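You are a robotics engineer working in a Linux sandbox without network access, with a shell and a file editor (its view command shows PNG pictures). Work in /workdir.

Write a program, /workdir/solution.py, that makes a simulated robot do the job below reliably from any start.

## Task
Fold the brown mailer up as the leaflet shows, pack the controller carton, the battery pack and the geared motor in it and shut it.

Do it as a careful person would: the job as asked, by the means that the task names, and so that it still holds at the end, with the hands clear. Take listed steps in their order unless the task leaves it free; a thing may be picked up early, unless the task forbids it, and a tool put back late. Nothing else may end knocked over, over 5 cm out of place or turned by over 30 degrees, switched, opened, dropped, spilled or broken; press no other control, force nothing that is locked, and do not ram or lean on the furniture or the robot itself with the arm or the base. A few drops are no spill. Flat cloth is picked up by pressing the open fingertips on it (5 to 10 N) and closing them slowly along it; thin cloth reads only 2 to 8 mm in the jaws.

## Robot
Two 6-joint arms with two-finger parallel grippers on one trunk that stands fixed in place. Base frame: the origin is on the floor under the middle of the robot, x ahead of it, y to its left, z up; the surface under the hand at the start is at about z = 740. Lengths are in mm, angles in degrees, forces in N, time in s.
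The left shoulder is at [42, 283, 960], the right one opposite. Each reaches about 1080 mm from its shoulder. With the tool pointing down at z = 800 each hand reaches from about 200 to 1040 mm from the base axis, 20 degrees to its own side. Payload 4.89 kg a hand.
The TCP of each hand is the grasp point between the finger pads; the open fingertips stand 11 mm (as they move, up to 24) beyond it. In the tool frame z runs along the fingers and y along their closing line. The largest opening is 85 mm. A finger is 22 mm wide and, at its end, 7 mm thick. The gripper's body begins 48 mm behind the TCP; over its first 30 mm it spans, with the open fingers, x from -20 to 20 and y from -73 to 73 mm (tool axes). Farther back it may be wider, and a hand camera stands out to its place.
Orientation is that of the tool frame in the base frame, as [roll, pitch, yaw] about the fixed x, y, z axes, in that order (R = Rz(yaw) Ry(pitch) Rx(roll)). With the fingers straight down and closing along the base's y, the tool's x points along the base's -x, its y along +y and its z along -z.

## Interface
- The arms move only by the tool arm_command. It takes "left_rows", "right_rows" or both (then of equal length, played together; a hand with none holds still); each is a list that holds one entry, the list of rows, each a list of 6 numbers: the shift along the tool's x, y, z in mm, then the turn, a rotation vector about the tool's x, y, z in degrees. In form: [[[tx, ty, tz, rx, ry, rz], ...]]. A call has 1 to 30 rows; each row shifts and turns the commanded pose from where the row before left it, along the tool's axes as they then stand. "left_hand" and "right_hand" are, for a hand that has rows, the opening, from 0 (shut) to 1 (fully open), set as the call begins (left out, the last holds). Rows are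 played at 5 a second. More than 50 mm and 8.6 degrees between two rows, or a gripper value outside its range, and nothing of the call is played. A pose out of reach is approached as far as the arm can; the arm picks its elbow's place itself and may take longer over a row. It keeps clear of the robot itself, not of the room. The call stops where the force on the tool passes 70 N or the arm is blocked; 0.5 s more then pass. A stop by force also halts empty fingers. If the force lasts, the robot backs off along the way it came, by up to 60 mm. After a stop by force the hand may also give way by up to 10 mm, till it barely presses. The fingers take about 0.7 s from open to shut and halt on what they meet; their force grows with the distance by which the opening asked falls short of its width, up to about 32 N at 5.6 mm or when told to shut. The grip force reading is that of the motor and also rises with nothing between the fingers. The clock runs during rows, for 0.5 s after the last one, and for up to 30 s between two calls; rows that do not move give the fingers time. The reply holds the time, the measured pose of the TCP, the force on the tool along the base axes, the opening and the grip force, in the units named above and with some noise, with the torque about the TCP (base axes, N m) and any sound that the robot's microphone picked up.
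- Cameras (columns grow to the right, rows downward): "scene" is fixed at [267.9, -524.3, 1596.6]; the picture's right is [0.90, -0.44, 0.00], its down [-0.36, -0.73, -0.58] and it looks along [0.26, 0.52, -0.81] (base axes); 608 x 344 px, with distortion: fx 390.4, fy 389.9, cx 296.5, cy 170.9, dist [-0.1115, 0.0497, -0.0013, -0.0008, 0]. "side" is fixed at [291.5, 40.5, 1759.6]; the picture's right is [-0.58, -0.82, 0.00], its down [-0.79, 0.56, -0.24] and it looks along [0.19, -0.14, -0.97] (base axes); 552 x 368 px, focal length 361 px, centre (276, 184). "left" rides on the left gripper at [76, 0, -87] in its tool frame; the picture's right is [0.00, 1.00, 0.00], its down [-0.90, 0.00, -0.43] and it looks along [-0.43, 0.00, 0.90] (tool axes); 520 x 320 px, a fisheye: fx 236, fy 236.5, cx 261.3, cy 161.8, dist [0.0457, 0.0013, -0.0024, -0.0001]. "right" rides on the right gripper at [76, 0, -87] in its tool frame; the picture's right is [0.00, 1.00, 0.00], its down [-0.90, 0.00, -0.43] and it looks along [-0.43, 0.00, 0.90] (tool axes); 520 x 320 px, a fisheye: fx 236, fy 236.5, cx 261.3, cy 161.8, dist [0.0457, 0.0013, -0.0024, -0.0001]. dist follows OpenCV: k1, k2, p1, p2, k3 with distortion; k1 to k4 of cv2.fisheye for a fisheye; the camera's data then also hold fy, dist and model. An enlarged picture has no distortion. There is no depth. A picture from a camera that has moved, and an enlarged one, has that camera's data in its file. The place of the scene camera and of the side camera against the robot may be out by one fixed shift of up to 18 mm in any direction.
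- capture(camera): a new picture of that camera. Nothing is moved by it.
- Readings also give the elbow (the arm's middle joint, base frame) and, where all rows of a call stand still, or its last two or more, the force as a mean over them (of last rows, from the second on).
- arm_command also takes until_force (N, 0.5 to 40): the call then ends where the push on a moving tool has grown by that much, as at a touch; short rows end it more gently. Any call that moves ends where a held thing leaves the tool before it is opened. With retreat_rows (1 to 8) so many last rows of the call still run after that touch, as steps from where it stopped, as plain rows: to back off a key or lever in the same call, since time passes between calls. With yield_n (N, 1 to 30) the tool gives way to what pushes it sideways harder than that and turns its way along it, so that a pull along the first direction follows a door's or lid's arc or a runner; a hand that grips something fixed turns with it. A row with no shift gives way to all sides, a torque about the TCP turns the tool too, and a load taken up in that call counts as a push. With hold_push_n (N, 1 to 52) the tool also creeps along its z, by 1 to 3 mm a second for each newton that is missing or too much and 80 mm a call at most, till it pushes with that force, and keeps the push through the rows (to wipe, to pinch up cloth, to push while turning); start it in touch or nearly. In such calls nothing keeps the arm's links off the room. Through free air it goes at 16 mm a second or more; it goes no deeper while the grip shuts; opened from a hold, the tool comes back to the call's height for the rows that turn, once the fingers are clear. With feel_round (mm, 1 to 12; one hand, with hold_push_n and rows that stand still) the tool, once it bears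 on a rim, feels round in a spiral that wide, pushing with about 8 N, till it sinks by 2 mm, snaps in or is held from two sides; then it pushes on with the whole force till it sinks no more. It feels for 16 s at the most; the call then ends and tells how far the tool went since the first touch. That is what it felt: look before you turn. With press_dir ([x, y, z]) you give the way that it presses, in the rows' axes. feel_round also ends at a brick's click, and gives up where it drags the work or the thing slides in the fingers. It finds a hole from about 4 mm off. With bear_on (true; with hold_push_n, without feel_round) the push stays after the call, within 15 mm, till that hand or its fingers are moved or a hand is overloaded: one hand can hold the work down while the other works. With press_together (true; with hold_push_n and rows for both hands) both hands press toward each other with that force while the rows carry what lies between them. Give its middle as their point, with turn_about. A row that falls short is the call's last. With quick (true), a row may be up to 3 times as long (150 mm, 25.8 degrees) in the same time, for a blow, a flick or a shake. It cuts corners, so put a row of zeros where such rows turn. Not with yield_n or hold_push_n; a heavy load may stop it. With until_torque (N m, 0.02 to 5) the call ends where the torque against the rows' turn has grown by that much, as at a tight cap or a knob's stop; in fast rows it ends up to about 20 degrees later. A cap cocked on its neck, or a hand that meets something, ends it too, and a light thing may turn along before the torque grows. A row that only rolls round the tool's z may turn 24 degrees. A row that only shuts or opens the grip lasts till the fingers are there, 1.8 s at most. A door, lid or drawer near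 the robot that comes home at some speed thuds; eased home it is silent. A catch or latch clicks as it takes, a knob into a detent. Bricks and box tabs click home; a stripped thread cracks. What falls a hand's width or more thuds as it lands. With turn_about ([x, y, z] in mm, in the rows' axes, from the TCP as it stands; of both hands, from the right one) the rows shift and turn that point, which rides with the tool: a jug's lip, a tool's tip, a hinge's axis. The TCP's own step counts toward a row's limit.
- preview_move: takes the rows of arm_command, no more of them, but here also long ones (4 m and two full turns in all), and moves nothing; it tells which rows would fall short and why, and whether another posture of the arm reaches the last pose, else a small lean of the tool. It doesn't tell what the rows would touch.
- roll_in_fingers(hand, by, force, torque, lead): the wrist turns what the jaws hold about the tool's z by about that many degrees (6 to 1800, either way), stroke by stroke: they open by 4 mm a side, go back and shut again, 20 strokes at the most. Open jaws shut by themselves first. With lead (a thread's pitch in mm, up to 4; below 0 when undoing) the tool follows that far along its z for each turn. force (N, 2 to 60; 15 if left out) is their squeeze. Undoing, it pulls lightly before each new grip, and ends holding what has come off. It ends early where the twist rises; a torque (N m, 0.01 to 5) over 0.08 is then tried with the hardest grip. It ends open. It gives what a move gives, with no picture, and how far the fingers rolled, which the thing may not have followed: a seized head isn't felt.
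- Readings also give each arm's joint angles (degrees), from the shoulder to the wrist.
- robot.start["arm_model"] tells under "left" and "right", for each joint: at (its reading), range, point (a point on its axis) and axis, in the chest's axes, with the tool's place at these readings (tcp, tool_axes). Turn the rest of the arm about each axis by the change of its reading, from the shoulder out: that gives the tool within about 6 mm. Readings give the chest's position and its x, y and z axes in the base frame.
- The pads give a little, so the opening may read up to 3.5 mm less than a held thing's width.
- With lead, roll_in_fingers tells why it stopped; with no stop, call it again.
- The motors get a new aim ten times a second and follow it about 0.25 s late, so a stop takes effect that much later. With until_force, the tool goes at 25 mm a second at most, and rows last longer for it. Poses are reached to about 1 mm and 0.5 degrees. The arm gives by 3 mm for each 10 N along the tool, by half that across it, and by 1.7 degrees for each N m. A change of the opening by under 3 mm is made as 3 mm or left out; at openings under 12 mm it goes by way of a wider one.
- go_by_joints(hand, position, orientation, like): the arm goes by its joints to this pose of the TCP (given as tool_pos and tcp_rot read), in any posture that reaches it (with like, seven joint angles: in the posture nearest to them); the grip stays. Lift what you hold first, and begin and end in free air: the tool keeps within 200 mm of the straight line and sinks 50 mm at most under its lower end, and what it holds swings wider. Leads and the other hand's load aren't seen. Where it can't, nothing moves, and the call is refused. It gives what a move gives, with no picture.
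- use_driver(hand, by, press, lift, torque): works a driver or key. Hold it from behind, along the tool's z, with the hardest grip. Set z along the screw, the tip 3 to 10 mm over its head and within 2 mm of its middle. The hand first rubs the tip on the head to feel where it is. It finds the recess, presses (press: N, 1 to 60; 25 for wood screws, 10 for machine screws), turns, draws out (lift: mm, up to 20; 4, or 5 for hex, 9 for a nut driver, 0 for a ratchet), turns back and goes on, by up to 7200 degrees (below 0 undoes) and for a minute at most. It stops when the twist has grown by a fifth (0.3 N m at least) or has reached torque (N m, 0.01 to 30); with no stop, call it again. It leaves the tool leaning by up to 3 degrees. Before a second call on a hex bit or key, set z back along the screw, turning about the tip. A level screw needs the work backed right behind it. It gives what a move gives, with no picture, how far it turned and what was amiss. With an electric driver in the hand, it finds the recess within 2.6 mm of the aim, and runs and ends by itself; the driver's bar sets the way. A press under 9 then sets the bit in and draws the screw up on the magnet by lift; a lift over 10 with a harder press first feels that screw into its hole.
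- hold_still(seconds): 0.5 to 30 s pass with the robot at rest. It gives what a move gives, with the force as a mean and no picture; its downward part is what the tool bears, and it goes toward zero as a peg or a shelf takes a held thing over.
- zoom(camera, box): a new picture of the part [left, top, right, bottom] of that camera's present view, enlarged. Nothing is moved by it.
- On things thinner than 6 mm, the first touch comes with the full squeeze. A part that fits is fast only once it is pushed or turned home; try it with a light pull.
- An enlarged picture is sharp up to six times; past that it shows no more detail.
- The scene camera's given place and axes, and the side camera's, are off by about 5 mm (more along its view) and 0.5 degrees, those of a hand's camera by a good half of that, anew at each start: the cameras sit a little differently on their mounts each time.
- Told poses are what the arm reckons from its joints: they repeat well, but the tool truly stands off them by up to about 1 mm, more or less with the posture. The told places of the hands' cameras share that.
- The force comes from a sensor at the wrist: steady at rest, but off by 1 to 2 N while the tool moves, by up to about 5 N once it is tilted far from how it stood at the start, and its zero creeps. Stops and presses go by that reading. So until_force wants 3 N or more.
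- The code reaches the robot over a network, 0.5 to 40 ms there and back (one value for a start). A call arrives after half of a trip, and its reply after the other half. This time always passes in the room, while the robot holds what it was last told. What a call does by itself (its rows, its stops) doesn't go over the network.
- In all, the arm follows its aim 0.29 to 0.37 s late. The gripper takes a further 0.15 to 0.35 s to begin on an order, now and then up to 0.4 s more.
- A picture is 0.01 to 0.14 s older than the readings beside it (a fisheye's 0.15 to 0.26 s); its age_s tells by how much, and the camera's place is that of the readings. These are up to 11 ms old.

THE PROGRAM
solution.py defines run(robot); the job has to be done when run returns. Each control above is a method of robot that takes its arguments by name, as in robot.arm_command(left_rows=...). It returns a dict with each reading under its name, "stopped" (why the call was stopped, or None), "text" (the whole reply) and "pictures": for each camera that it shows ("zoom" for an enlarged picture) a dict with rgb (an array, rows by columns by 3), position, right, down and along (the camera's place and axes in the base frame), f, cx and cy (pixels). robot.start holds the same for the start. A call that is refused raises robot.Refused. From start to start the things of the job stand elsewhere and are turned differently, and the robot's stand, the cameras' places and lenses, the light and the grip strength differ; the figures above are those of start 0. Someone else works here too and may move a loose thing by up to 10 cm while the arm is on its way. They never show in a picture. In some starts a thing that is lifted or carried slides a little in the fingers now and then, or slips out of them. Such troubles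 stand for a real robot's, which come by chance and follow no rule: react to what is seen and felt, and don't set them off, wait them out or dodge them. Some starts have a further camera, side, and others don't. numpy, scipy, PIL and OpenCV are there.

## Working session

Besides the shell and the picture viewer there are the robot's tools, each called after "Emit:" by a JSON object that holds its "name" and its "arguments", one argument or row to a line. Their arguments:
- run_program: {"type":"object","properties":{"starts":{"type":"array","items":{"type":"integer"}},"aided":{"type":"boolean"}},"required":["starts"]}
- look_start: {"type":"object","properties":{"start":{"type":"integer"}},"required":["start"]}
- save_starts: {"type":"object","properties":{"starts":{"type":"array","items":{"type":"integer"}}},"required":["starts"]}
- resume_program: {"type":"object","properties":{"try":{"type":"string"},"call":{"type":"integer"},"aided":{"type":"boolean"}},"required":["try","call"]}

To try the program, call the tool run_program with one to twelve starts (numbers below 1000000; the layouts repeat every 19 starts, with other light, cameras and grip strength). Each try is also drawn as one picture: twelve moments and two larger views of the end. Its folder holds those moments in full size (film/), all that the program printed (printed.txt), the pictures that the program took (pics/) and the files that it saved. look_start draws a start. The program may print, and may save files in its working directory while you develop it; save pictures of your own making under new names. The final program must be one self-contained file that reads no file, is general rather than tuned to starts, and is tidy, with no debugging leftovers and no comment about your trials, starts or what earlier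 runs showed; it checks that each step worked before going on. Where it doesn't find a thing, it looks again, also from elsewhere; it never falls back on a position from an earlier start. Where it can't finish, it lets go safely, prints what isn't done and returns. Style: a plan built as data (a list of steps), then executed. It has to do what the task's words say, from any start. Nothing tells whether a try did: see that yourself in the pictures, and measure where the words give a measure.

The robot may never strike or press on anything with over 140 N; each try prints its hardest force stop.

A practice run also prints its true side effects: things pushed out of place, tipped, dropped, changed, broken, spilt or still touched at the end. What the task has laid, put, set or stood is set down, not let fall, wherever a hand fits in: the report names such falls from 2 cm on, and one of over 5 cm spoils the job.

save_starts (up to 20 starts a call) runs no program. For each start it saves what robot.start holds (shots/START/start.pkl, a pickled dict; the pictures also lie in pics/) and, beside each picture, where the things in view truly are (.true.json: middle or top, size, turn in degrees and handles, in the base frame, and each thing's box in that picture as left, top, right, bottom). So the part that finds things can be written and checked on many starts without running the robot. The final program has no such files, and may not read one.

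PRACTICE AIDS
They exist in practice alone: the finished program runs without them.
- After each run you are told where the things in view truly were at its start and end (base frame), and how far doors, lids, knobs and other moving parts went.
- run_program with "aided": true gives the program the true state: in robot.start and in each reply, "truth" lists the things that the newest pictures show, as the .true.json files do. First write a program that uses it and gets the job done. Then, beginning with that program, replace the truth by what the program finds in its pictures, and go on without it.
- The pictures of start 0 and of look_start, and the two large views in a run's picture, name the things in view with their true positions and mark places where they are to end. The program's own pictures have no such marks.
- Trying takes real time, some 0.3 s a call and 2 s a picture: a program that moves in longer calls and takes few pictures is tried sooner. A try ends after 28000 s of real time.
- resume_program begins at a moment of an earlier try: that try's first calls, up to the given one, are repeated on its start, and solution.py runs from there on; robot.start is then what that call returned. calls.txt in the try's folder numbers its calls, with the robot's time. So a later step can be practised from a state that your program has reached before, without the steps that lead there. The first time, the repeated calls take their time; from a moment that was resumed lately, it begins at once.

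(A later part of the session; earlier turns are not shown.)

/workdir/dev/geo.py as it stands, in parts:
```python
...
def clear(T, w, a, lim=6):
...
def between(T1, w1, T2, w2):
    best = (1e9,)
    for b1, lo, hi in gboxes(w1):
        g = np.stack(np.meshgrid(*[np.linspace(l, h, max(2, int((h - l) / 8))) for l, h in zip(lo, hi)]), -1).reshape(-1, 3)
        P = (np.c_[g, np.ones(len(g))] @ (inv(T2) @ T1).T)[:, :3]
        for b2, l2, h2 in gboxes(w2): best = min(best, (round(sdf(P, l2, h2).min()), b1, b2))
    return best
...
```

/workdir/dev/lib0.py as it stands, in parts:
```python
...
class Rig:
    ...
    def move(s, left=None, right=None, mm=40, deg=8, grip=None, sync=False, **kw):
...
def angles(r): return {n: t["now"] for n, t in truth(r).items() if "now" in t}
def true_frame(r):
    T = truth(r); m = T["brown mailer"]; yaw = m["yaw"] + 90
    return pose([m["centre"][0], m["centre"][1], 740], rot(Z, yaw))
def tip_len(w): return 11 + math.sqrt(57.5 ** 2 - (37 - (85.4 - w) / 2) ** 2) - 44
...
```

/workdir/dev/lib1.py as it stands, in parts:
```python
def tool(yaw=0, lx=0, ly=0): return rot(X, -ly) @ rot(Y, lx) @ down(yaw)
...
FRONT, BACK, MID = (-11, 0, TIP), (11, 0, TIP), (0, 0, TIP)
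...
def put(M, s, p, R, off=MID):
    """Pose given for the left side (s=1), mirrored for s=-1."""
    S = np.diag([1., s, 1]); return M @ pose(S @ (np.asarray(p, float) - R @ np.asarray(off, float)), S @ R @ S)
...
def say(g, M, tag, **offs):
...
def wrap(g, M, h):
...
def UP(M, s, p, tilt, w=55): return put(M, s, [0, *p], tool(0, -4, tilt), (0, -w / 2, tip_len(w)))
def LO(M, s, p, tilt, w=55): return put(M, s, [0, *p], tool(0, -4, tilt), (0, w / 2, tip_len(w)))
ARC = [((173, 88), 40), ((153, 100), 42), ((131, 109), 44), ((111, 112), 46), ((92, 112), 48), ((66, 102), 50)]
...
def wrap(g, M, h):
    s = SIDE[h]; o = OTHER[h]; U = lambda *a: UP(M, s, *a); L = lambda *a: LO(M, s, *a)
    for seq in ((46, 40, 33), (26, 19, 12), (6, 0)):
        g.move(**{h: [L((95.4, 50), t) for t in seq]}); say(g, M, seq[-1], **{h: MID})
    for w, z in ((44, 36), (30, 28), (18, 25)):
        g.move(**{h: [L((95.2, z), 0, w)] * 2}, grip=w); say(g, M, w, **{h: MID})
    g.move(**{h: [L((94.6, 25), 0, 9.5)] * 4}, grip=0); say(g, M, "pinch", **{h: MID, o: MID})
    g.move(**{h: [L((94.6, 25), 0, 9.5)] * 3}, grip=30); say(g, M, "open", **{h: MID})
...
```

```bash
cd /workdir/dev; cat lib1.py; echo ------; cat e13.py; echo -----; cat e17.py; echo ----; cat e18.py
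```

```text
def tool(yaw=0, lx=0, ly=0): return rot(X, -ly) @ rot(Y, lx) @ down(yaw)
def cs(a): return math.cos(math.radians(a)), math.sin(math.radians(a))
TIP = 24.2
FRONT, BACK, MID = (-11, 0, TIP), (11, 0, TIP), (0, 0, TIP)
SIDE = {"left": 1, "right": -1}; OTHER = {"left": "right", "right": "left"}
def put(M, s, p, R, off=MID):
    """Pose given for the left side (s=1), mirrored for s=-1."""
    S = np.diag([1., s, 1]); return M @ pose(S @ (np.asarray(p, float) - R @ np.asarray(off, float)), S @ R @ S)
def chain(tb, tl):
    return np.array([59 + 65 * cs(tb)[0] + 114.6 * cs(tb + tl)[0], 0, 1.4 + 65 * cs(tb)[1] + 114.6 * cs(tb + tl)[1]])
LOG = []
def say(g, M, tag, **offs):
    o = ""
    for h, off in offs.items():
        p = (inv(M) @ g.tcp(h) @ np.r_[off, 1])[:3]; c = (inv(M) @ g.cmd[h] @ np.r_[off, 1])[:3]; f = M[:3, :3].T @ g.force(h)
        o += f" {h[0]}({p[0]:.0f},{p[1]:.0f},{p[2]:.0f}) e{np.round(p - c).astype(int)} F{np.round(f).astype(int)} w{g.r[h + '_gripper_width']:.0f}"
    T = truth(g.r); b = T.get("brown mailer"); a = angles(g.r)
    o += " | " + " ".join(f"{''.join(w[0] for w in n.split())}={v:.0f}" for n, v in sorted(a.items()) if abs(v) >= 2)
    if b: q = (inv(M) @ np.r_[b["centre"], 1])[:3]; o += f" @{q[0]:.0f},{q[1]:.0f},{q[2]:.0f},{b['yaw'] + 90 - math.degrees(math.atan2(M[1, 0], M[0, 0])):.0f} t{b['tilt']}"
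    snd = [x for x in g.r["text"].split("\n") if not x.startswith(("left", "right", "chest", "time", "stopped"))]
    print(f"{g.r['time']:.0f} {tag}{o}", *snd)
def flick(g, M, h, hinge, d, L, y, want=13):
    """Friction lift of a flat flap; returns the hinge's X as felt."""
    off = (11 * d, 0, TIP); P = lambda r, z: at(M, [hinge + d * r, y, z], tool(4, lx=-2 * d), off)
    for attempt in range(3):
        g.move(**{h: [P(L + 6, 40), P(L + 6, 6)]}, mm=25); g.move(**{h: P(L + 4, -1)}, mm=4)
        f0 = M[:3, 0] @ g.force(h); r = L - 2
        for k in range(5):
            g.move(**{h: P(r, -1)}, mm=2); f = d * (M[:3, 0] @ g.force(h) - f0)
            if f > want - 2: break
            r -= min(3.5, (want - f) / 2.5)
        e = d * ((inv(M) @ g.tcp(h) @ np.r_[off, 1])[0] - hinge) - L
        arc = lambda a, q: P(e + (r - e + q) * cs(a)[0], -1 + (r - e + q) * cs(a)[1])
        g.move(**{h: [arc(24, 1), arc(46, .5), arc(62, 0)]}); F = M[:3, :3].T @ g.force(h); say(g, M, f"lift r={r:.1f} e={e:.1f} f={f:.0f}", **{h: off})
        g.move(**{h: [P(32, L + 6), P(L + 4, L + 4)]})
        if d * F[0] - d * f0 > 2.2: break
    return e * d
def front_wall(g, M):
    RH = tool(90, ly=40); hp = np.array([35, 30, 3.]); y = 28
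    H = lambda z: at(M, hp + [0, 0, z], RH, FRONT)
    g.move(left=H(60), right=at(M, [-130, y, 60], tool(4, lx=2), FRONT), grip=0)
    g.move(left=H(5), mm=20); g.move(left=H(-15), mm=4)
    e = flick(g, M, "right", -59, -1, 64.5, y)
    P = lambda x, z: at(M, [x + e, y, z], tool(4), FRONT)
    arc = lambda a, r, z0=-1: P(-59 - r * cs(a)[0], z0 + r * cs(a)[1])
    g.move(right=[P(-128, 40), P(-126, 8)])
    g.move(right=[P(-116, 12), P(-105, 26), P(-88, 38), P(-72, 43), P(-57, 45)] + [arc(a, 45, 2.5) for a in (110, 125, 135, 141)])
    g.r = g.robot.hold_still(seconds=5); say(g, M, "held", right=FRONT)
    g.move(right=[arc(115, 45, 2.5), P(-80, 48), P(-100, 90), P(-100, 130)], left=[H(0), H(20), H(90)]); say(g, M, "off")
CLAMP = tool(-90, ly=12)
def clamp_pose(M, s, z, y=45, x=-59): return put(M, s, [x, y, z], CLAMP)
def clamp(g, M, h, y=45, press=True):
    s = SIDE[h]
    g.move(**{h: clamp_pose(M, s, 95, y + 18, -66)}, grip=44)
    g.move(**{h: [clamp_pose(M, s, 30, y + 4, -64), clamp_pose(M, s, 9, y)]}, mm=20)
    g.move(**{h: [clamp_pose(M, s, 9, y)] * 3}, grip=0)
    if press: g.move(**{h: clamp_pose(M, s, -1, y)}, mm=4)
    say(g, M, "clamp", **{h: MID})
def unclamp(g, M, h, y=45):
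    s = SIDE[h]
    g.move(**{h: clamp_pose(M, s, 8, y)}, mm=5)
    g.move(**{h: [clamp_pose(M, s, 8, y)] * 3 + [clamp_pose(M, s, 95, y + 18, -63)]}, grip=36)
def back_wall(g, M):
    y = 30
    g.move(right=[at(M, [-60, -170, 150], tool(0)), at(M, [150, -120, 120], tool(0))])
    clamp(g, M, "left", y, False)
    M = M @ pose([-30, 0, 0])
    g.move(left=[clamp_pose(M, 1, 9, y), clamp_pose(M, 1, -1, y)], right=at(M, [303, y, 40], tool(0), BACK), mm=20); say(g, M, "drag", left=MID)
    e = flick(g, M, "right", 238.6, 1, 58, y); say(g, M, "flicked", left=MID)
    w = 64; Q = lambda x, z: at(M, [x, y, z], tool(90), (0, -w / 2, tip_len(w)))
    g.move(right=Q(298, 70), grip=0)
    g.move(right=[Q(298, 40), Q(298, 7)], grip=w, mm=20)
    g.move(right=[Q(289, 9), Q(281, 18), Q(270, 26), Q(262, 22)]); say(g, M, "scoop", right=MID)
    HN = (0, 0, TIP + 3.1); S = lambda tb, tl, lean=0: at(M, chain(tb, tl) + [0, y, 0], tool(90, lx=-lean), HN)
    g.move(right=pose(Z * 3) @ S(0, 0), mm=6, grip=30)
    g.move(right=[S(0, 0)] * 3, grip=0); say(g, M, "pinch", right=HN)
    unclamp(g, M, "left", y)
    w2 = 50; RF = tool(-90, ly=35); F = (11, 0, tip_len(w2)); fp = np.array([-15, 146, 3.]); H = lambda dy, z: at(M, fp + [0, dy, z], RF, F)
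    g.move(left=[H(20, 90), H(5, 30), H(0, 5)], grip=w2, mm=25)
    g.move(left=H(0, -11), mm=4); say(g, M, "flap", left=F)
    for seq in ([(0, 12), (0, 25), (10, 25), (20, 25), (30, 25)], [(t, 25) for t in (40, 50, 60, 70, 80, 90)], [(100, 25, 8), (110, 25, 16), (120, 22, 24)], [(128, 20, 30), (134, 18, 33), (139, 17, 35)]):
        g.move(right=[S(*s) for s in seq]); say(g, M, seq[-1], right=HN)
    g.r = g.robot.hold_still(seconds=5); say(g, M, "held", right=HN, left=F)
    g.move(right=[S(128, 18, 28), S(118, 14, 20), S(108, 10, 12), S(98, 6, 5), S(88, 3, 0), S(84, 0, 0)]); say(g, M, "back", right=HN)
    g.move(right=[S(84, 0)] * 3, grip=40)
    g.move(right=pose(Z * 80) @ S(84, 0), left=H(30, 50)); say(g, M, "free")
EARS = {1: (tool(0, -12, 45), [(102, 141), (88, 139), (54, 134), (32, 120), (24, 97), (28.5, 78), (38, 60)]),
        0: (tool(0, 10, 25), [(-92, 130), (-76, 130), (-52, 132), (-31, 122), (-19, 100), (-18.4, 80), (-27.7, 62)])}
def ear(g, M, h, back):
    s = SIDE[h]; R, path = EARS[back]; E = lambda p, d=(0, 0, 0): put(M, s, np.add([*p, 26], d), R)
    g.move(**{h: [E(path[0], (0, 60, 80)), E(path[0], (0, 25, 8)), E(path[0])]}, grip=0)
    g.move(**{h: [E(p) for p in path[1:4]]}, mm=16); say(g, M, "ear 60", **{h: MID})
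    g.move(**{h: [E(p) for p in path[4:]]}, mm=16)
    g.r = g.robot.hold_still(seconds=4); say(g, M, "ear held", **{h: MID})
    g.move(**{h: [E(p) for p in path[-2:2:-1]] + [E(path[3], (0, 30, 20)), E(path[3], (0, 70, 80))]}, mm=20); say(g, M, "ear free")
def side_point(phi, psi, r=42):
    e = lambda a: np.array(cs(a))
    return np.array([93.2, 1.4]) + 65.1 * e(phi) + 6.7 * e(phi + psi / 2) + r * e(phi + psi) + 1.4 * e(phi + psi - 90)
def side_wall(g, M, h):
    s = SIDE[h]; o = OTHER[h]
    U = lambda p, tilt, w: put(M, s, [0, *p], tool(0, -4, tilt), (0, -w / 2, tip_len(w)))
    L = lambda p, tilt, w: put(M, s, [0, *p], tool(0, -4, tilt), (0, w / 2, tip_len(w)))
    def rolled(a):
        R = rot(X, s * a); c = np.array([0, -s * 94., 0]); return M @ pose(c - R @ c, R)
    g.move(**{h: [U((235, 110), 40, 40), U((240, 38), 40, 40)]}, grip=40)
    g.move(**{o: [clamp_pose(rolled(a), -s, 9) for a in (0, 5, 10, 14)]}); say(g, M, "rolled", **{o: MID})
    g.move(**{h: U((197, 38), 40, 40)}); say(g, M, "under", **{h: MID})
    g.move(**{o: [clamp_pose(rolled(a), -s, 9) for a in (9, 4, 0)], h: U((194, 46), 40, 40)})
    g.move(**{o: clamp_pose(M, -s, 0)}, mm=4); say(g, M, "down", **{h: MID, o: MID})
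    w = 55
    g.move(**{h: [U(side_point(*a), t, w) for a, t in (((32, 8), 42), ((45, 16), 45), ((60, 24), 48))]}, grip=w); say(g, M, "60", **{h: MID})
    g.move(**{h: [U(side_point(75, 34), 50, w), L((103, 52), 52, w), L((95.5, 48), 50, w)]}); say(g, M, "90", **{h: MID})
    for seq in ((42, 34, 26), (18, 10, 2)):
        g.move(**{h: [L((95.2, 48), t, w) for t in seq]}); say(g, M, seq[-1], **{h: MID})
    for w, z in ((44, 36), (30, 28), (18, 25)):
        g.move(**{h: [L((95.2, z), 0, w)] * 2}, grip=w); say(g, M, w, **{h: MID})
    g.move(**{h: [L((94.6, 25), 0, 9.5)] * 4}, grip=0); say(g, M, "pinch", **{h: MID}); print(g.r["text"][-200:])
    g.move(**{h: [L((94.6, 25), 0, 9.5)] * 3}, grip=30); say(g, M, "open", **{h: MID})
    g.move(**{h: [L((94.6, 95), 0, 9.5), L((160, 130), 20, 9.5)]}); say(g, M, "free", **{o: MID})
def hinge(p, axis, a):
    R = rot(axis, a); p = np.asarray(p, float); return pose(p - R @ p, R)
def ear_grip(M, s, bw, d=(0, 0, 0)):
    """Pose that pinches the folded back ear with the back wall at bw."""
    H = hinge([59, 0, 1.4], Y, 90 - bw); T = H @ at(np.eye(4), [24, 90.5, 19], tool(0, -24))
    return put(M, s, T[:3, 3] + d, T[:3, :3], (0, 0, 0))
def hold_ear(g, M, h):
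    s = SIDE[h]; G = lambda *a: ear_grip(M, s, *a)
    g.move(**{h: [G(72, (-10, 10, 110))]}, grip=40)
    g.move(**{h: [G(72, (-5, 2, 40)), G(72)]}, mm=20)
    g.move(**{h: [G(72)] * 3}, grip=0); say(g, M, "ear pinch", **{h: MID})
    g.move(**{h: [G(a) for a in (78, 84, 90, 95)]}); say(g, M, "upright", **{h: MID})
    return G(95)
def wrap(g, M, h):
    s = SIDE[h]; o = OTHER[h]
    U = lambda p, tilt, w: put(M, s, [0, *p], tool(0, -4, tilt), (0, -w / 2, tip_len(w)))
    L = lambda p, tilt, w: put(M, s, [0, *p], tool(0, -4, tilt), (0, w / 2, tip_len(w)))
    w = 55
    g.move(**{h: [L((200, 130), 40, w), L((165, 48), 40, w)]}, grip=w)
    g.move(**{h: [L((125, 45), 40, w), L((103, 48), 40, w), L((95.5, 48), 36, w)]}, mm=15); say(g, M, "90", **{h: MID})
    for seq in ((30, 22), (15, 8, 2)):
        g.move(**{h: [L((95.2, 48), t, w) for t in seq]}); say(g, M, seq[-1], **{h: MID, o: MID})
    for w, z in ((44, 36), (30, 28), (18, 25)):
        g.move(**{h: [L((95.2, z), 0, w)] * 2}, grip=w); say(g, M, w, **{h: MID})
    g.move(**{h: [L((94.6, 25), 0, 9.5)] * 4}, grip=0); say(g, M, "pinch", **{h: MID, o: MID})
    g.move(**{h: [L((94.6, 25), 0, 9.5)] * 3}, grip=30); say(g, M, "open", **{h: MID})
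    g.move(**{h: [L((94.6, 95), 0, 9.5), L((160, 130), 20, 9.5)]}); say(g, M, "free", **{o: MID})
def side_wall(g, M, h, hold):
    s = SIDE[h]; o = OTHER[h]; w = 55
    U = lambda p, tilt, w=w: put(M, s, [0, *p], tool(0, -4, tilt), (0, -w / 2, tip_len(w)))
    L = lambda p, tilt, w=w: put(M, s, [0, *p], tool(0, -4, tilt), (0, w / 2, tip_len(w)))
    H = lambda a, dz=0: pose([0, 0, dz]) @ M @ hinge([0, -s * 94, 0], X, s * a) @ inv(M) @ hold
    g.move(**{h: [U((232, 130), 28), U((232, 88), 28)]}, grip=w)
    g.move(**{o: [H(a) for a in (0, 7, 14, 20)]}); say(g, M, "rolled", **{o: MID})
    g.move(**{h: [U((215, 88), 30), U((203, 100), 33)]}, mm=10); say(g, M, "under", **{h: MID})
    g.move(**{o: [H(a) for a in (15, 10, 5, 0)], h: [U((195, 103), 35), U((189, 101), 37), U((181, 95), 38), U((173, 88), 40)]})
    g.move(**{o: H(0, -11)}, mm=4); say(g, M, "down", **{h: MID, o: MID})
    g.move(**{h: [U((153, 100), 42), U((131, 109), 44), U((111, 112), 46), U((92, 112), 48), U((66, 102), 50)]}); say(g, M, "up", **{h: MID})
    for seq in ((46, 40, 33), (26, 19, 12), (6, 0)):
        g.move(**{h: [L((95.4, 50), t) for t in seq]}); say(g, M, seq[-1], **{h: MID})
    for w, z in ((44, 36), (30, 28), (18, 25)):
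        g.move(**{h: [L((95.2, z), 0, w)] * 2}, grip=w); say(g, M, w, **{h: MID})
    g.move(**{h: [L((94.6, 25), 0, 9.5)] * 4}, grip=0); say(g, M, "pinch", **{h: MID, o: MID})
    g.move(**{h: [L((94.6, 25), 0, 9.5)] * 3}, grip=30); say(g, M, "open", **{h: MID})

def lean_lid(g, M, h):
    s = SIDE[h]; P = lambda a, dz=0: put(M, s, [59 + 100 * cs(a)[1] - 13, -50, 66 + 100 * cs(a)[0] + dz], tool(0, -10, 30))
    g.move(**{h: [put(M, s, [-10, 170, 200], tool(0, -12, 8)), P(-30)]}, grip=0)
    g.move(**{h: [P(a) for a in (-15, 0, 15, 30, 42, 52)]})
    g.r = g.robot.hold_still(seconds=2); say(g, M, "lid", **{h: MID, OTHER[h]: MID})
    g.move(**{h: [P(35), P(15), P(-5), put(M, s, [0, 170, 200], tool(0, -12, 8))]}); say(g, M, "lid free")
def UP(M, s, p, tilt, w=55): return put(M, s, [0, *p], tool(0, -4, tilt), (0, -w / 2, tip_len(w)))
def LO(M, s, p, tilt, w=55): return put(M, s, [0, *p], tool(0, -4, tilt), (0, w / 2, tip_len(w)))
ARC = [((173, 88), 40), ((153, 100), 42), ((131, 109), 44), ((111, 112), 46), ((92, 112), 48), ((66, 102), 50)]
def pre_lift(g, M, h, hold):
    s = SIDE[h]; o = OTHER[h]; U = lambda *a: UP(M, s, *a)
    H = lambda a, dz=0: pose([0, 0, dz]) @ M @ hinge([0, -s * 94, 0], X, s * a) @ inv(M) @ hold
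    g.move(**{h: [U((232, 130), 28), U((232, 88), 28)]}, grip=55)
    g.move(**{o: [H(a) for a in (0, 7, 14, 20)]}); say(g, M, "rolled", **{o: MID})
    g.move(**{h: [U((215, 88), 30), U((203, 100), 33)]}, mm=10)
    g.move(**{o: [H(a) for a in (15, 10, 5, 0)], h: [U((195, 103), 35), U((189, 101), 37), U((181, 95), 38), U((173, 88), 40)]})
    g.move(**{o: H(0, -9)}, mm=4); say(g, M, "down", **{h: MID, o: MID})
    g.move(**{h: [U(*a) for a in ARC[1:5]]}); say(g, M, "up", **{h: MID})
def back_off(g, M, h):
    s = SIDE[h]; U = lambda *a: UP(M, s, *a)
    g.r = g.robot.hold_still(seconds=2)
    g.move(**{h: [U(*a) for a in ARC[3::-1]] + [U((200, 80), 36)]}); say(g, M, "rest", **{h: MID})
def press_ears(g, M, h):
    s = SIDE[h]; P = lambda x, z, w: put(M, s, [x, 90, z], tool(-90), (0, 0, tip_len(w)))
    g.move(**{h: [P(-20, 130, 70), P(0, 100, 70), P(4, 74, 70)]}, grip=70)
    g.move(**{h: P(4, 64, 70)}, mm=4); say(g, M, "touch", **{h: MID})
    g.move(**{h: [P(2, 63, 70)] * 2}, grip=52); say(g, M, "52", **{h: MID})
    g.move(**{h: [P(0, 56, 36)] * 2}, grip=36); say(g, M, "36", **{h: MID})
    g.move(**{h: P(0, 49, 36)}, mm=4); say(g, M, "pressed", **{h: MID})
def wrap(g, M, h):
    s = SIDE[h]; o = OTHER[h]; U = lambda *a: UP(M, s, *a); L = lambda *a: LO(M, s, *a)
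    for seq in ((46, 40, 33), (26, 19, 12), (6, 0)):
        g.move(**{h: [L((95.4, 50), t) for t in seq]}); say(g, M, seq[-1], **{h: MID})
    for w, z in ((44, 36), (30, 28), (18, 25)):
        g.move(**{h: [L((95.2, z), 0, w)] * 2}, grip=w); say(g, M, w, **{h: MID})
    g.move(**{h: [L((94.6, 25), 0, 9.5)] * 4}, grip=0); say(g, M, "pinch", **{h: MID, o: MID})
    g.move(**{h: [L((94.6, 25), 0, 9.5)] * 3}, grip=30); say(g, M, "open", **{h: MID})
def project(c, P):
    d = np.asarray(P, float) - c["position"]; x, y, z = d @ c["right"], d @ c["down"], d @ c["along"]
    if c.get("model") == "fisheye":
        r = np.hypot(x, y); th = np.arctan2(r, z); k = c["dist"]; t2 = th * th
        s = th * (1 + t2 * (k[0] + t2 * (k[1] + t2 * (k[2] + t2 * k[3])))) / np.maximum(r, 1e-9); x, y = x * s, y * s
    else:
        x, y = x / z, y / z
        if "dist" in c:
            k1, k2, p1, p2, k3 = c["dist"]; r2 = x * x + y * y; s = 1 + r2 * (k1 + r2 * (k2 + r2 * k3))
            x, y = x * s + 2 * p1 * x * y + p2 * (r2 + 2 * x * x), y * s + p1 * (r2 + 2 * y * y) + 2 * p2 * x * y
    return np.stack([c["f"] * x + c["cx"], c.get("fy", c["f"]) * y + c["cy"]], -1)
def peek(g, M, cam, p, half=50):
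    c = g.robot.capture(camera=cam)["pictures"][cam]; u, v = project(c, (M @ np.r_[p, 1])[:3]); H, W = c["rgb"].shape[:2]
    u = int(np.clip(u, half * 1.6, W - half * 1.6)); v = int(np.clip(v, half, H - half))
    g.robot.zoom(camera=cam, box=[int(u - half * 1.6), v - half, int(u + half * 1.6), v + half])
------
def main(g):
    M = true_frame(g.r)
    front_wall(g, M); back_wall(g, true_frame(g.r))
    M = true_frame(g.r)
    g.move(right=[put(M, -1, [60, 150, 280], tool(-45, ly=10)), put(M, -1, [80, 220, 130], tool(0, -12, 45))], left=put(M, 1, [-66, 120, 120], CLAMP))
    clamp(g, M, "left")
    ear(g, M, "right", 1); ear(g, M, "right", 0)
    unclamp(g, M, "left"); g.move(left=put(M, 1, [-20, 220, 130], tool(0, -12, 45)))
    M = true_frame(g.r)
    clamp(g, M, "right")
    ear(g, M, "left", 1); ear(g, M, "left", 0)
    side_wall(g, M, "left")
-----
def main(g):
    M = true_frame(g.r); g.cmd["right"] = pose([0, 0, -9.5]) @ g.cmd["right"]
    pre_lift(g, M, "left", clamp_pose(M, -1, 9)); back_off(g, M, "left")
    unclamp(g, M, "right"); M = true_frame(g.r)
    press_ears(g, M, "right")
    g.move(left=[UP(M, 1, *a) for a in ARC]); say(g, M, "up", left=MID)
    wrap(g, M, "left")
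----
def main(g):
    M = true_frame(g.r); h = "left"; o = "right"
    peek(g, M, "left", [-55, 88, 64], 55)
    P = lambda x, z, w: put(M, -1, [x, 90, z], tool(-90), (0, 0, tip_len(w)))
    g.cmd[o] = g.tcp(o) @ pose([0, 0, 1.5])
    for z in (54, 57, 62, 75):
        g.move(right=[P(0, z, 36)] * 4); say(g, M, z, left=MID, right=MID)
    peek(g, M, "left", [-55, 88, 64], 55)
    g.move(right=[P(-10, 150, 36), put(M, -1, [-20, 40, 110], tool(-90, 0, 25))], mm=30)
    peek(g, M, "right", [-50, 88, 60], 55)
    peek(g, M, "right", [-30, 88, 5], 55)
```

```bash
cd /workdir/dev; cat geo.py; cat sheet.py
```

```text
from lib0 import *
def mirror(half): return half + [(x, -y) for x, y in half[::-1]]
EAR = [(62, 90), (121, 90), (121, 112), (118, 127), (107, 145), (62, 145)]
WING = [(127, 82), (132, 101), (143, 118), (158, 131), (175, 137), (217, 137), (233, 90), (233, 82)]
PANELS = {"base": (None, None, None, mirror([(-59, 93.2), (59, 93.2)])),
  "fw": ("base", (-59, 0), (-1, 0), mirror([(-59, 90), (-123.5, 90), (-123.5, 11), (-118, 9), (-113, 3)])),
  "bw": ("base", (59, 0), (1, 0), mirror([(59, 90), (124, 90)])),
  "l": ("bw", (124, 0), (1, 0), mirror([(124, 82), (238.6, 82)])),
  "tf": ("l", (238.6, 0), (1, 0), mirror([(238.6, 77), (275, 77), (286, 74), (294, 66), (296.6, 55)]))}
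for n, s in (("l", 1), ("r", -1)):
    f = lambda poly, sx=1: [(sx * x, s * y) for x, y in poly]
    PANELS[n + "fe"] = ("fw", (0, s * 90), (0, s), f(EAR, -1))
    PANELS[n + "be"] = ("bw", (0, s * 90), (0, s), f(EAR))
    PANELS[n + "lw"] = ("l", (0, s * 82), (0, s), f(WING))
    PANELS[n + "ow"] = ("base", (0, s * 93.2), (0, s), f([(-59, 93.2), (59, 93.2), (59, 158.3), (-59, 158.3)]))
    PANELS[n + "wt"] = (n + "ow", (0, s * 158.3), (0, s), f([(-59, 158.3), (59, 158.3), (59, 165), (-59, 165)]))
    PANELS[n + "iw"] = (n + "wt", (0, s * 165), (0, s), f([(-56, 165), (56, 165), (54, 227.5), (-54, 227.5)]))
def frames(a):
    F = {}
    for n, (par, p, d, poly) in PANELS.items():
        if par is None: F[n] = np.eye(4); continue
        R = rot(np.cross([*d, 0], Z), a.get(n, 0)); p = np.array([*p, 1.4])
        F[n] = F[par] @ pose(p - R @ p, R)
    return F
def poly3(n, F): 
    P = np.array([(x, y, 1.4, 1) for x, y in PANELS[n][3]]); return (P @ F[n].T)[:, :3]
_S = {}
def samples(n):
    if n not in _S:
        P = np.array(PANELS[n][3], np.float32); lo, hi = P.min(0), P.max(0); o = []
        for x in np.arange(lo[0], hi[0], 4):
            for y in np.arange(lo[1], hi[1], 4):
                if cv2.pointPolygonTest(P, (float(x), float(y)), False) >= 0: o.append((x, y))
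        for A, B in zip(P, np.roll(P, -1, 0)):
            k = int(np.linalg.norm(B - A) / 2) + 1
            o += [tuple(A + (B - A) * i / k) for i in range(k)]
        _S[n] = np.array([(x, y, 1.4, 1) for x, y in o])
    return _S[n]
def gboxes(w):
    t = tip_len(w); B = []
    def box(n, x0, x1, y0, y1, z0, z1): B.append((n, np.array([min(x0, x1), min(y0, y1), min(z0, z1)]), np.array([max(x0, x1), max(y0, y1), max(z0, z1)])))
    for s in (1, -1):
        h = w / 2
        box("tip", -11, 11, s * h, s * (h + 7), t - 6, t); box("fing", -11, 11, s * h, s * (h + 12), t - 37, t - 6)
        for k in range(5):
            z1 = t - 37 - k * 9; yo = h + 30 + (max(63, h + 38) - h - 30) * k / 4
            yi = h + (8 - h) * k / 4 if h > 8 else h + (8 - h) * k / 4
            box("link", -14 if k < 2 else -20, 14 if k < 2 else 20, s * yi, s * yo, z1 - 9, z1)
    box("palm", -20, 20, -45, 45, -100, -46); box("knuck", -20, 20, -66, 66, -80, -52)
    box("body", -36, 36, -36, 36, -200, -98); box("cam", 62, 100, -20, 20, -115, -80); box("brk", 30, 62, -20, 20, -118, -95)
    box("aux", -57, -32, -19, 19, -120, -82); box("wrist", -45, 45, -45, 45, -290, -150)
    return B
def sdf(P, lo, hi):
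    q = np.abs(P - (lo + hi) / 2) - (hi - lo) / 2
def corners(lo, hi): return np.array([[(lo, hi)[i][0], (lo, hi)[j][1], (lo, hi)[k][2], 1] for i in (0, 1) for j in (0, 1) for k in (0, 1)])
def clear(T, w, a, lim=6):
    F = frames(a); Ti = inv(T); out = []
    for n in PANELS:
        P = (samples(n) @ (Ti @ F[n]).T)[:, :3]; best = {}
        for b, lo, hi in gboxes(w): best[b] = min(best.get(b, 1e9), sdf(P, lo, hi).min() - 1.4)
        out += [f"{n}/{b}:{d:.0f}" for b, d in best.items() if d < lim]
    z = min(((corners(lo, hi) @ T.T)[:, 2].min(), b) for b, lo, hi in gboxes(w))
    if z[0] < lim: out.append(f"table/{z[1]}:{z[0]:.0f}")
    return " ".join(out)
def between(T1, w1, T2, w2):
    best = (1e9,)
    for b1, lo, hi in gboxes(w1):
        g = np.stack(np.meshgrid(*[np.linspace(l, h, max(2, int((h - l) / 8))) for l, h in zip(lo, hi)]), -1).reshape(-1, 3)
        P = (np.c_[g, np.ones(len(g))] @ (inv(T2) @ T1).T)[:, :3]
        for b2, l2, h2 in gboxes(w2): best = min(best, (round(sdf(P, l2, h2).min()), b1, b2))
    return best
def draw(a, tools, az=-30, el=25, size=(420, 340), sc=.8, c=(20, 0, 90)):
    V = rot(X, -(90 - el)) @ rot(Z, 90 - az); F = frames(a); faces = []
    for n in PANELS: faces.append((poly3(n, F), (90, 150, 200)))
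    for (T, w), col in zip(tools, ((200, 120, 90), (110, 190, 110))):
        for b, lo, hi in gboxes(w):
            C = (corners(lo, hi) @ T.T)[:, :3]
            for q in ((0, 1, 3, 2), (4, 5, 7, 6), (0, 1, 5, 4), (2, 3, 7, 6), (0, 2, 6, 4), (1, 3, 7, 5)): faces.append((C[list(q)], col))
    W, H = size; im = np.full((H, W, 3), 255, np.uint8); zb = np.full((H, W), -1e9); gx, gy = np.meshgrid(np.arange(W), np.arange(H))
    for P, col in faces:
        Q = (P - c) @ V.T * sc; uv = np.c_[Q[:, 0] + W / 2, H / 2 - Q[:, 1]]
        m = np.zeros((H, W), np.uint8); cv2.fillPoly(m, [np.int32(uv)], 1); cv2.polylines(m, [np.int32(uv)], True, 2)
        k = np.linalg.lstsq(np.c_[uv, np.ones(len(uv))], Q[:, 2], rcond=None)[0]; z = np.clip(k[0] * gx + k[1] * gy + k[2], Q[:, 2].min(), Q[:, 2].max())
        s = (m > 0) & (z > zb - .3); sh = .55 + .45 / math.sqrt(1 + k[0] ** 2 + k[1] ** 2)
        im[s] = np.array(col) * sh; im[s & (m == 2)] = 30; zb[s] = z[s]
    return im
import sys,glob
from PIL import Image, ImageDraw
# sheet.py run cols scale pattern...
run=sys.argv[1]
d=sorted(glob.glob('/workdir/runs/*'))[-1] if run=='last' else glob.glob(f'/workdir/runs/{int(run):03d}_*')[0]
cols=int(sys.argv[2]); sc=float(sys.argv[3])
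fs=[]
for p in sys.argv[4:]: fs+=sorted(glob.glob(f'{d}/{p}.png'))
fs=[f for f in fs if '/000_' not in f or '000' in ' '.join(sys.argv[4:])]
ims=[Image.open(f).convert('RGB') for f in fs]
ims=[im.resize((int(im.width*sc),int(im.height*sc)),Image.LANCZOS) for im in ims]
w=max(i.width for i in ims); h=max(i.height for i in ims)
W=Image.new('RGB',(w*cols,h*((len(ims)+cols-1)//cols)))
for i,(f,im) in enumerate(zip(fs,ims)):
    ImageDraw.Draw(im).text((4,4),f.split('/')[-1],fill=(255,255,0)); W.paste(im,((i%cols)*w,(i//cols)*h))
W.save('/workdir/pics/sheet.png'); print(d,len(ims),W.size)
```

```bash
cd /workdir; cat runs/034_start2/printed.txt; tail -30 runs/034_start2/calls.txt | cut -c1-150; cat runs/035_start2/printed.txt; ls runs/035_start2 runs/035_start2/pics
```

```text
177 rolled r(-60,-51,26) e[-1  0  0] F[1 0 1] w3 | bw=70 fw=90 lfe=86 rbe=84 rfe=87 row=18 @-1,-7,34,-0 t19
181 down l(0,191,67) e[0 0 0] F[0 1 1] w55 r(-59,-46,8) e[ 0 -1  8] F[-3 -3 20] w3 | bw=69 fw=90 lbe=84 lfe=86 liw=6 low=47 lwt=7 rbe=84 rfe=87 row=5 @-0,-1,2,-0 t0
183 up l(-0,107,89) e[0 0 0] F[0 0 3] w55 | fw=90 lbe=89 lfe=89 liw=6 low=88 lwt=6 rbe=84 rfe=87 row=5 @-0,-1,2,-0 t0
188 rest l(1,219,61) e[ 0 -1  0] F[ 0 -1  2] w55 | bw=69 fw=90 lbe=85 lfe=86 low=45 rbe=84 rfe=87 row=5 @-0,-1,2,-0 t0
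194 touch r(4,-90,58) e[0 0 1] F[0 1 5] w70 | bw=72 fw=80 l=12 rbe=84 rfe=87 row=5 @0,0,2,-0 t0
195 52 r(2,-90,58) e[0 0 2] F[ 1 -1  8] w50 | bw=83 fw=88 l=4 rbe=84 rfe=87 row=5 @0,0,1,-0 t0
196 36 r(-0,-91,57) e[ 0 -1  2] F[1 1 7] w36 | bw=83 fw=85 l=6 rbe=84 rfe=87 row=5 @0,0,2,-0 t0
198 pressed r(0,-90,51) e[0 0 3] F[ 0  0 10] w36 | bw=89 fw=92 l=-4 rbe=84 rfe=87 row=5 @0,0,1,-0 t0
200 up l(1,80,79) e[1 0 0] F[0 1 3] w55 | lbe=90 lfe=90 liw=14 low=90 lwt=27 rbe=84 rfe=88 row=5 @-1,0,2,-0 t0
201 33 l(1,69,62) e[ 1 -1  0] F[1 0 4] w55 | lbe=90 lfe=90 liw=12 low=90 lwt=62 rbe=84 rfe=88 row=5 @-1,0,1,-0 t0
202 12 l(1,67,53) e[ 1 -1  1] F[0 3 3] w55 | lbe=90 lfe=90 liw=29 low=90 lwt=69 rbe=84 rfe=88 row=5 @-1,0,1,-0 t0
203 0 l(1,67,47) e[ 1 -1  1] F[0 2 1] w55 | fw=91 lbe=90 lfe=90 liw=42 low=90 lwt=70 rbe=84 rfe=88 row=5 @-1,0,2,-0 t0
204 44 l(1,73,35) e[1 0 1] F[0 5 6] w43 | fw=91 lbe=90 lfe=90 liw=62 low=90 lwt=70 rbe=84 rfe=88 row=5 @-1,0,1,-0 t0
   stopped: stopped in row 2 (left hand): the held thing left the tool; the commanded pose is now the measured one
206 30 l(1,79,28) e[0 0 0] F[-1 -2  1] w30 | lbe=89 lfe=89 liw=84 low=88 lwt=70 rbe=88 rfe=92 row=5 @-0,-4,1,-0 t0
207 18 l(-0,87,26) e[0 1 0] F[0 2 1] w16 | lbe=90 lfe=90 liw=101 low=90 lwt=70 rbe=84 rfe=88 row=5 @-1,0,2,-0 t0
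208 pinch l(0,90,26) e[0 0 0] F[ 0 -3  1] w9 r(-0,-90,53) e[0 0 0] F[0 1 6] w36 | lbe=90 lfe=90 liw=111 low=90 lwt=69 rbe=85 rfe=88 row=5 @-0,-1,1,-0 t0
210 open l(0,90,26) e[0 0 1] F[ 1 -1  2] w30 | lbe=89 lfe=90 liw=100 low=89 lwt=64 rbe=85 rfe=88 row=5 @-0,-1,1,-0 t0
84 161.1 s arm_command
85 163.3 s arm_command
86 165.1 s arm_command
87 166.9 s arm_command
88 171.4 s hold_still
89 174.4 s arm_command
90 175.8 s arm_command
91 177.4 s arm_command
92 178.8 s arm_command
93 180.2 s arm_command
94 181.4 s arm_command
95 182.8 s arm_command
96 185.3 s hold_still
97 187.7 s arm_command
98 188.7 s arm_command
99 190.9 s arm_command
100 192.3 s arm_command
101 193.6 s arm_command
102 194.6 s arm_command
103 196.2 s arm_command
104 197.8 s arm_command
105 199.6 s arm_command
106 200.8 s arm_command
107 202.0 s arm_command
108 203.0 s arm_command
109 204.0 s arm_command
110 205.5 s arm_command
111 207.1 s arm_command
112 208.5 s arm_command
113 210.3 s arm_command
210 54 l(1,91,25) e[0 0 0] F[ 0 -1  1] w9 r(0,-90,54) e[0 0 1] F[1 0 4] w35 | lbe=90 lfe=90 liw=111 low=90 lwt=69 rbe=84 rfe=87 row=5 @0,1,1,-0 t0
211 57 l(1,91,25) e[0 1 0] F[0 0 1] w9 r(-0,-90,56) e[0 0 0] F[0 0 2] w35 | lbe=90 lfe=90 liw=111 low=90 lwt=69 rbe=83 rfe=86 row=5 @0,1,1,-0 t0
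213 62 l(1,91,25) e[0 1 0] F[0 0 1] w9 r(-0,-90,61) e[0 0 0] F[1 1 0] w37 | lbe=90 lfe=90 liw=111 low=90 lwt=69 rbe=83 rfe=86 row=5 @-1,1,2,-0 t0
215 75 l(1,91,26) e[0 1 0] F[0 0 1] w9 r(0,-90,74) e[0 0 0] F[0 0 0] w37 | fw=91 lbe=90 lfe=90 liw=111 low=90 lwt=69 rbe=83 rfe=86 row=5 @-1,1,2,-0 t0
runs/035_start2:
calls.txt
film
film.png
pics
printed.txt
solution.py

runs/035_start2/pics:
143_left.json
143_left.png
144_zoom.json
144_zoom.png
150_left.json
150_left.png
151_zoom.json
151_zoom.png
153_right.json
153_right.png
154_zoom.json
154_zoom.png
155_right.json
155_right.png
156_zoom.json
156_zoom.png
```

View /workdir/pics/sheet.png

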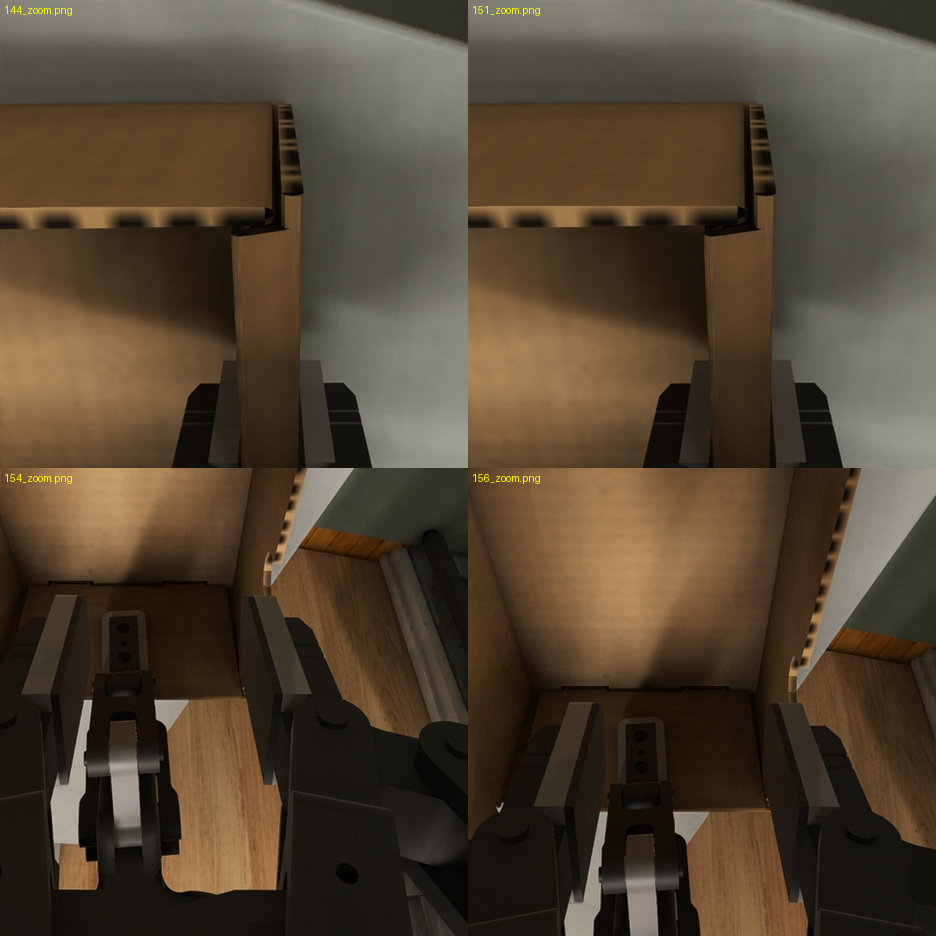

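```bash
cd /workdir/dev; tail -4 ../runs/035_start2/calls.txt; cat > t6.py <<'E'
from geo import *
exec(open('lib1.py').read())
M=np.eye(4)
W=LO(M,1,(94.6,25),0,9.5)
a=dict(fw=91,bw=86,l=0,lfe=90,lbe=90,rfe=86,rbe=84,low=90,lwt=69,liw=111,row=5)
for x in (-42,-36,36,42):
  for yaw,lx,ly in ((0,0,35),(0,0,45),(-90,0,35),(90,0,35),(0,-10,35),(0,10,35),(-90,-10,35),(-90,10,35),(-90,-25,25),(-90,0,45)):
    T=put(M,-1,[x,-88,71],tool(yaw,lx,ly))
    print(x,yaw,lx,ly,between(W,9,T,0),clear(T,0,a))
E
python t6.py
```

```text
122 216.8 s capture
123 216.8 s zoom
124 216.8 s capture
125 216.8 s zoom
-42 0 0 35 (-17, 'body', 'palm') fw/tip:4 fw/fing:4 low/tip:5 lwt/tip:-0 lwt/fing:6 liw/tip:-0 liw/fing:6
-42 0 0 45 (-14, 'body', 'knuck') fw/tip:4 fw/fing:4 lfe/tip:5 low/tip:5 lwt/tip:-1 lwt/fing:5 liw/tip:-1 liw/fing:5
-42 -90 0 35 (-12, 'wrist', 'aux') fw/fing:4 low/tip:5 lwt/tip:-0 lwt/fing:6 liw/tip:-0 liw/fing:6
-42 90 0 35 (-15, 'wrist', 'cam') fw/fing:4 low/tip:5 lwt/tip:-0 lwt/fing:6 liw/tip:-0 liw/fing:6
-42 0 -10 35 (-12, 'brk', 'knuck') fw/tip:3 fw/fing:3 lfe/tip:4 low/tip:3 lwt/tip:-2 lwt/fing:4 liw/tip:-2 liw/fing:4
-42 0 10 35 (-19, 'body', 'palm') fw/tip:4 lfe/tip:5 low/tip:3 lwt/tip:-2 lwt/fing:4 liw/tip:-2 liw/fing:4
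-42 -90 -10 35 (-12, 'wrist', 'aux') fw/fing:2 lfe/tip:5 low/tip:4 lwt/tip:-1 lwt/fing:4 liw/tip:-1 liw/fing:4
-42 -90 10 35 (-16, 'palm', 'palm') fw/fing:6 lfe/tip:5 low/tip:4 lwt/tip:-1 lwt/fing:4 liw/tip:-1 liw/fing:4
-42 -90 -25 25 (-12, 'body', 'knuck') fw/fing:1 lfe/tip:4 low/tip:2 low/fing:5 lwt/tip:-2 lwt/fing:0 liw/tip:-2 liw/fing:1
-42 -90 0 45 (-15, 'knuck', 'palm') fw/fing:3 lfe/tip:5 low/tip:5 lwt/tip:-1 lwt/fing:5 liw/tip:-1 liw/fing:5
-36 0 0 35 (-19, 'body', 'palm') low/tip:5 lwt/tip:-0 lwt/fing:6 liw/tip:-0 liw/fing:6
-36 0 0 45 (-14, 'body', 'knuck') lfe/tip:6 low/tip:5 lwt/tip:-1 lwt/fing:5 liw/tip:-1 liw/fing:5
-36 -90 0 35 (-12, 'wrist', 'aux') low/tip:5 lwt/tip:-0 lwt/fing:6 liw/tip:-0 liw/fing:6
-36 90 0 35 (-15, 'wrist', 'cam') low/tip:5 lwt/tip:-0 lwt/fing:6 liw/tip:-0 liw/fing:6
-36 0 -10 35 (-14, 'body', 'knuck') lfe/tip:4 low/tip:3 lwt/tip:-2 lwt/fing:4 liw/tip:-2 liw/fing:4
-36 0 10 35 (-19, 'body', 'palm') low/tip:3 lwt/tip:-2 lwt/fing:4 liw/tip:-2 liw/fing:4
-36 -90 -10 35 (-12, 'wrist', 'aux') lfe/tip:5 low/tip:4 lwt/tip:-1 lwt/fing:4 liw/tip:-1 liw/fing:4
-36 -90 10 35 (-16, 'palm', 'palm') low/tip:4 lwt/tip:-1 lwt/fing:4 liw/tip:-1 liw/fing:4
-36 -90 -25 25 (-15, 'body', 'palm') lfe/tip:4 low/tip:2 low/fing:5 lwt/tip:-2 lwt/fing:0 liw/tip:-2 liw/fing:1
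-36 -90 0 45 (-16, 'knuck', 'palm') lfe/tip:6 low/tip:5 lwt/tip:-1 lwt/fing:5 liw/tip:-1 liw/fing:5
36 0 0 35 (-11, 'aux', 'knuck') l/body:-3 l/aux:-5 l/wrist:6 tf/body:-2 tf/aux:-6 tf/wrist:-9 lbe/tip:5 low/tip:5 lwt/tip:-0 lwt/fing:6 liw/tip:-0 liw/fing:6
36 0 0 45 (-10, 'body', 'knuck') l/body:-5 l/aux:-5 l/wrist:-11 tf/body:-2 tf/aux:-5 tf/wrist:-11 lbe/tip:4 low/tip:5 lwt/tip:-1 lwt/fing:5 liw/tip:-1 liw/fing:5 rlw/wrist:0
36 -90 0 35 (-11, 'palm', 'knuck') l/link:-6 l/palm:-14 l/knuck:-15 l/body:-3 l/wrist:6 tf/palm:-3 tf/body:-2 tf/wrist:-9 lbe/tip:5 llw/link:2 low/tip:5 lwt/tip:-0 lwt/fing:6 liw/tip:-0 liw/fing:6
36 90 0 35 (-13, 'wrist', 'cam') l/link:-6 l/palm:-14 l/knuck:-15 l/body:-3 l/wrist:6 tf/palm:-3 tf/body:-2 tf/wrist:-9 lbe/tip:5 llw/link:2 low/tip:5 lwt/tip:-0 lwt/fing:6 liw/tip:-0 liw/fing:6
36 0 -10 35 (-18, 'body', 'palm') l/aux:-4 tf/aux:-2 lbe/tip:5 low/tip:3 lwt/tip:-2 lwt/fing:4 liw/tip:-2 liw/fing:4
36 0 10 35 (-11, 'aux', 'knuck') l/link:-5 l/palm:-9 l/knuck:-7 l/body:-25 l/wrist:3 tf/palm:-6 tf/knuck:-3 tf/body:-32 tf/wrist:-40 lbe/tip:3 llw/link:-1 llw/palm:-1 llw/knuck:-2 low/tip:3 lwt/tip:-2 lwt/fing:4 liw/tip:-2 liw/fing:4
36 -90 -10 35 (-16, 'palm', 'palm') l/link:-6 l/palm:-2 l/knuck:-15 tf/knuck:5 lbe/tip:5 low/tip:4 lwt/tip:-1 lwt/fing:4 liw/tip:-1 liw/fing:4
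36 -90 10 35 (-8, 'palm', 'knuck') l/link:-6 l/palm:-21 l/knuck:-15 l/body:-25 l/cam:-12 l/brk:-11 l/aux:-4 l/wrist:3 tf/palm:-1 tf/body:-32 tf/aux:-7 tf/wrist:-40 lbe/tip:4 llw/link:-0 low/tip:4 lwt/tip:-1 lwt/fing:4 liw/tip:-1 liw/fing:4
36 -90 -25 25 (-22, 'wrist', 'body') l/link:6 l/knuck:4 lbe/tip:3 low/tip:2 low/fing:5 lwt/tip:-2 lwt/fing:1 liw/tip:-2 liw/fing:0
36 -90 0 45 (-17, 'knuck', 'palm') l/link:-6 l/palm:-14 l/knuck:-14 l/body:-5 l/wrist:-11 tf/body:-2 tf/wrist:-11 lbe/tip:4 low/tip:5 lwt/tip:-1 lwt/fing:5 liw/tip:-1 liw/fing:5 rlw/wrist:0
42 0 0 35 (-11, 'aux', 'knuck') l/link:2 l/palm:3 l/knuck:2 l/body:-9 l/aux:1 l/wrist:6 tf/body:-8 tf/aux:-0 tf/wrist:-15 lbe/tip:5 llw/link:5 low/tip:5 lwt/tip:-0 lwt/fing:6 liw/tip:-0 liw/fing:6
42 0 0 45 (-7, 'aux', 'knuck') l/link:1 l/palm:2 l/knuck:1 l/body:-10 l/aux:1 l/wrist:-14 tf/body:-8 tf/aux:1 tf/wrist:-16 lbe/tip:4 llw/link:5 low/tip:5 lwt/tip:-1 lwt/fing:5 liw/tip:-1 liw/fing:5 rlw/wrist:0
42 -90 0 35 (-11, 'palm', 'palm') l/link:-6 l/palm:-19 l/knuck:-15 l/body:-9 l/cam:2 l/brk:5 l/wrist:6 tf/palm:-3 tf/body:-8 tf/wrist:-15 lbe/tip:5 llw/link:2 low/tip:5 lwt/tip:-0 lwt/fing:6 liw/tip:-0 liw/fing:6
42 90 0 35 (-11, 'palm', 'palm') l/link:-6 l/palm:-19 l/knuck:-15 l/body:-9 l/aux:5 l/wrist:6 tf/palm:-3 tf/body:-8 tf/wrist:-15 lbe/tip:5 llw/link:2 low/tip:5 lwt/tip:-0 lwt/fing:6 liw/tip:-0 liw/fing:6
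42 0 -10 35 (-19, 'body', 'palm') l/aux:-9 tf/aux:-8 lbe/tip:4 low/tip:3 lwt/tip:-2 lwt/fing:4 liw/tip:-2 liw/fing:4
42 0 10 35 (-10, 'aux', 'knuck') l/fing:5 l/link:-6 l/palm:-14 l/knuck:-12 l/body:-24 l/wrist:4 tf/palm:-11 tf/knuck:-6 tf/body:-37 tf/wrist:-39 lbe/tip:4 llw/link:-6 llw/palm:-4 llw/knuck:-8 low/tip:3 lwt/tip:-2 lwt/fing:4 liw/tip:-2 liw/fing:4
42 -90 -10 35 (-16, 'palm', 'palm') l/link:-6 l/palm:-7 l/knuck:-15 tf/palm:3 tf/knuck:6 lbe/tip:4 llw/link:5 low/tip:4 lwt/tip:-1 lwt/fing:4 liw/tip:-1 liw/fing:4
42 -90 10 35 (-7, 'palm', 'knuck') l/fing:4 l/link:-6 l/palm:-21 l/knuck:-15 l/body:-24 l/cam:-17 l/brk:-13 l/aux:-6 l/wrist:4 tf/palm:-2 tf/body:-37 tf/aux:-12 tf/wrist:-39 lbe/tip:4 llw/fing:5 llw/link:0 low/tip:4 lwt/tip:-1 lwt/fing:4 liw/tip:-1 liw/fing:4
42 -90 -25 25 (-22, 'wrist', 'body') l/link:-0 l/knuck:-1 lbe/tip:3 low/tip:2 low/fing:5 lwt/tip:-2 lwt/fing:1 liw/tip:-2 liw/fing:0
42 -90 0 45 (-16, 'knuck', 'palm') l/link:-6 l/palm:-20 l/knuck:-14 l/body:-10 l/cam:1 l/brk:3 l/wrist:-14 tf/body:-8 tf/wrist:-16 lbe/tip:4 low/tip:5 lwt/tip:-1 lwt/fing:5 liw/tip:-1 liw/fing:5 rlw/cam:2 rlw/wrist:0
```

```bash
cd /workdir/dev; cat > e19.py <<'E'
def main(g):
    M = true_frame(g.r); h = "right"; s = -1
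    P = lambda x, z, w: put(M, s, [x, 90, z], tool(-90), (0, 0, tip_len(w)))
    g.cmd[h] = P(0, 56, 36)
    for x, z in ((0, 54), (1, 54), (1, 53)):
        g.move(right=P(x, z, 36), mm=4); a = angles(g.r); say(g, M, f"pressed {a.get('front wall')} {a.get('back wall')}", **{h: MID})
    g.move(left=[UP(M, 1, *a) for a in ARC]); say(g, M, "up", left=MID)
    wrap(g, M, "left")
E
cat lib0.py lib1.py e19.py > ../solution.py
```

```text
(no output)
```

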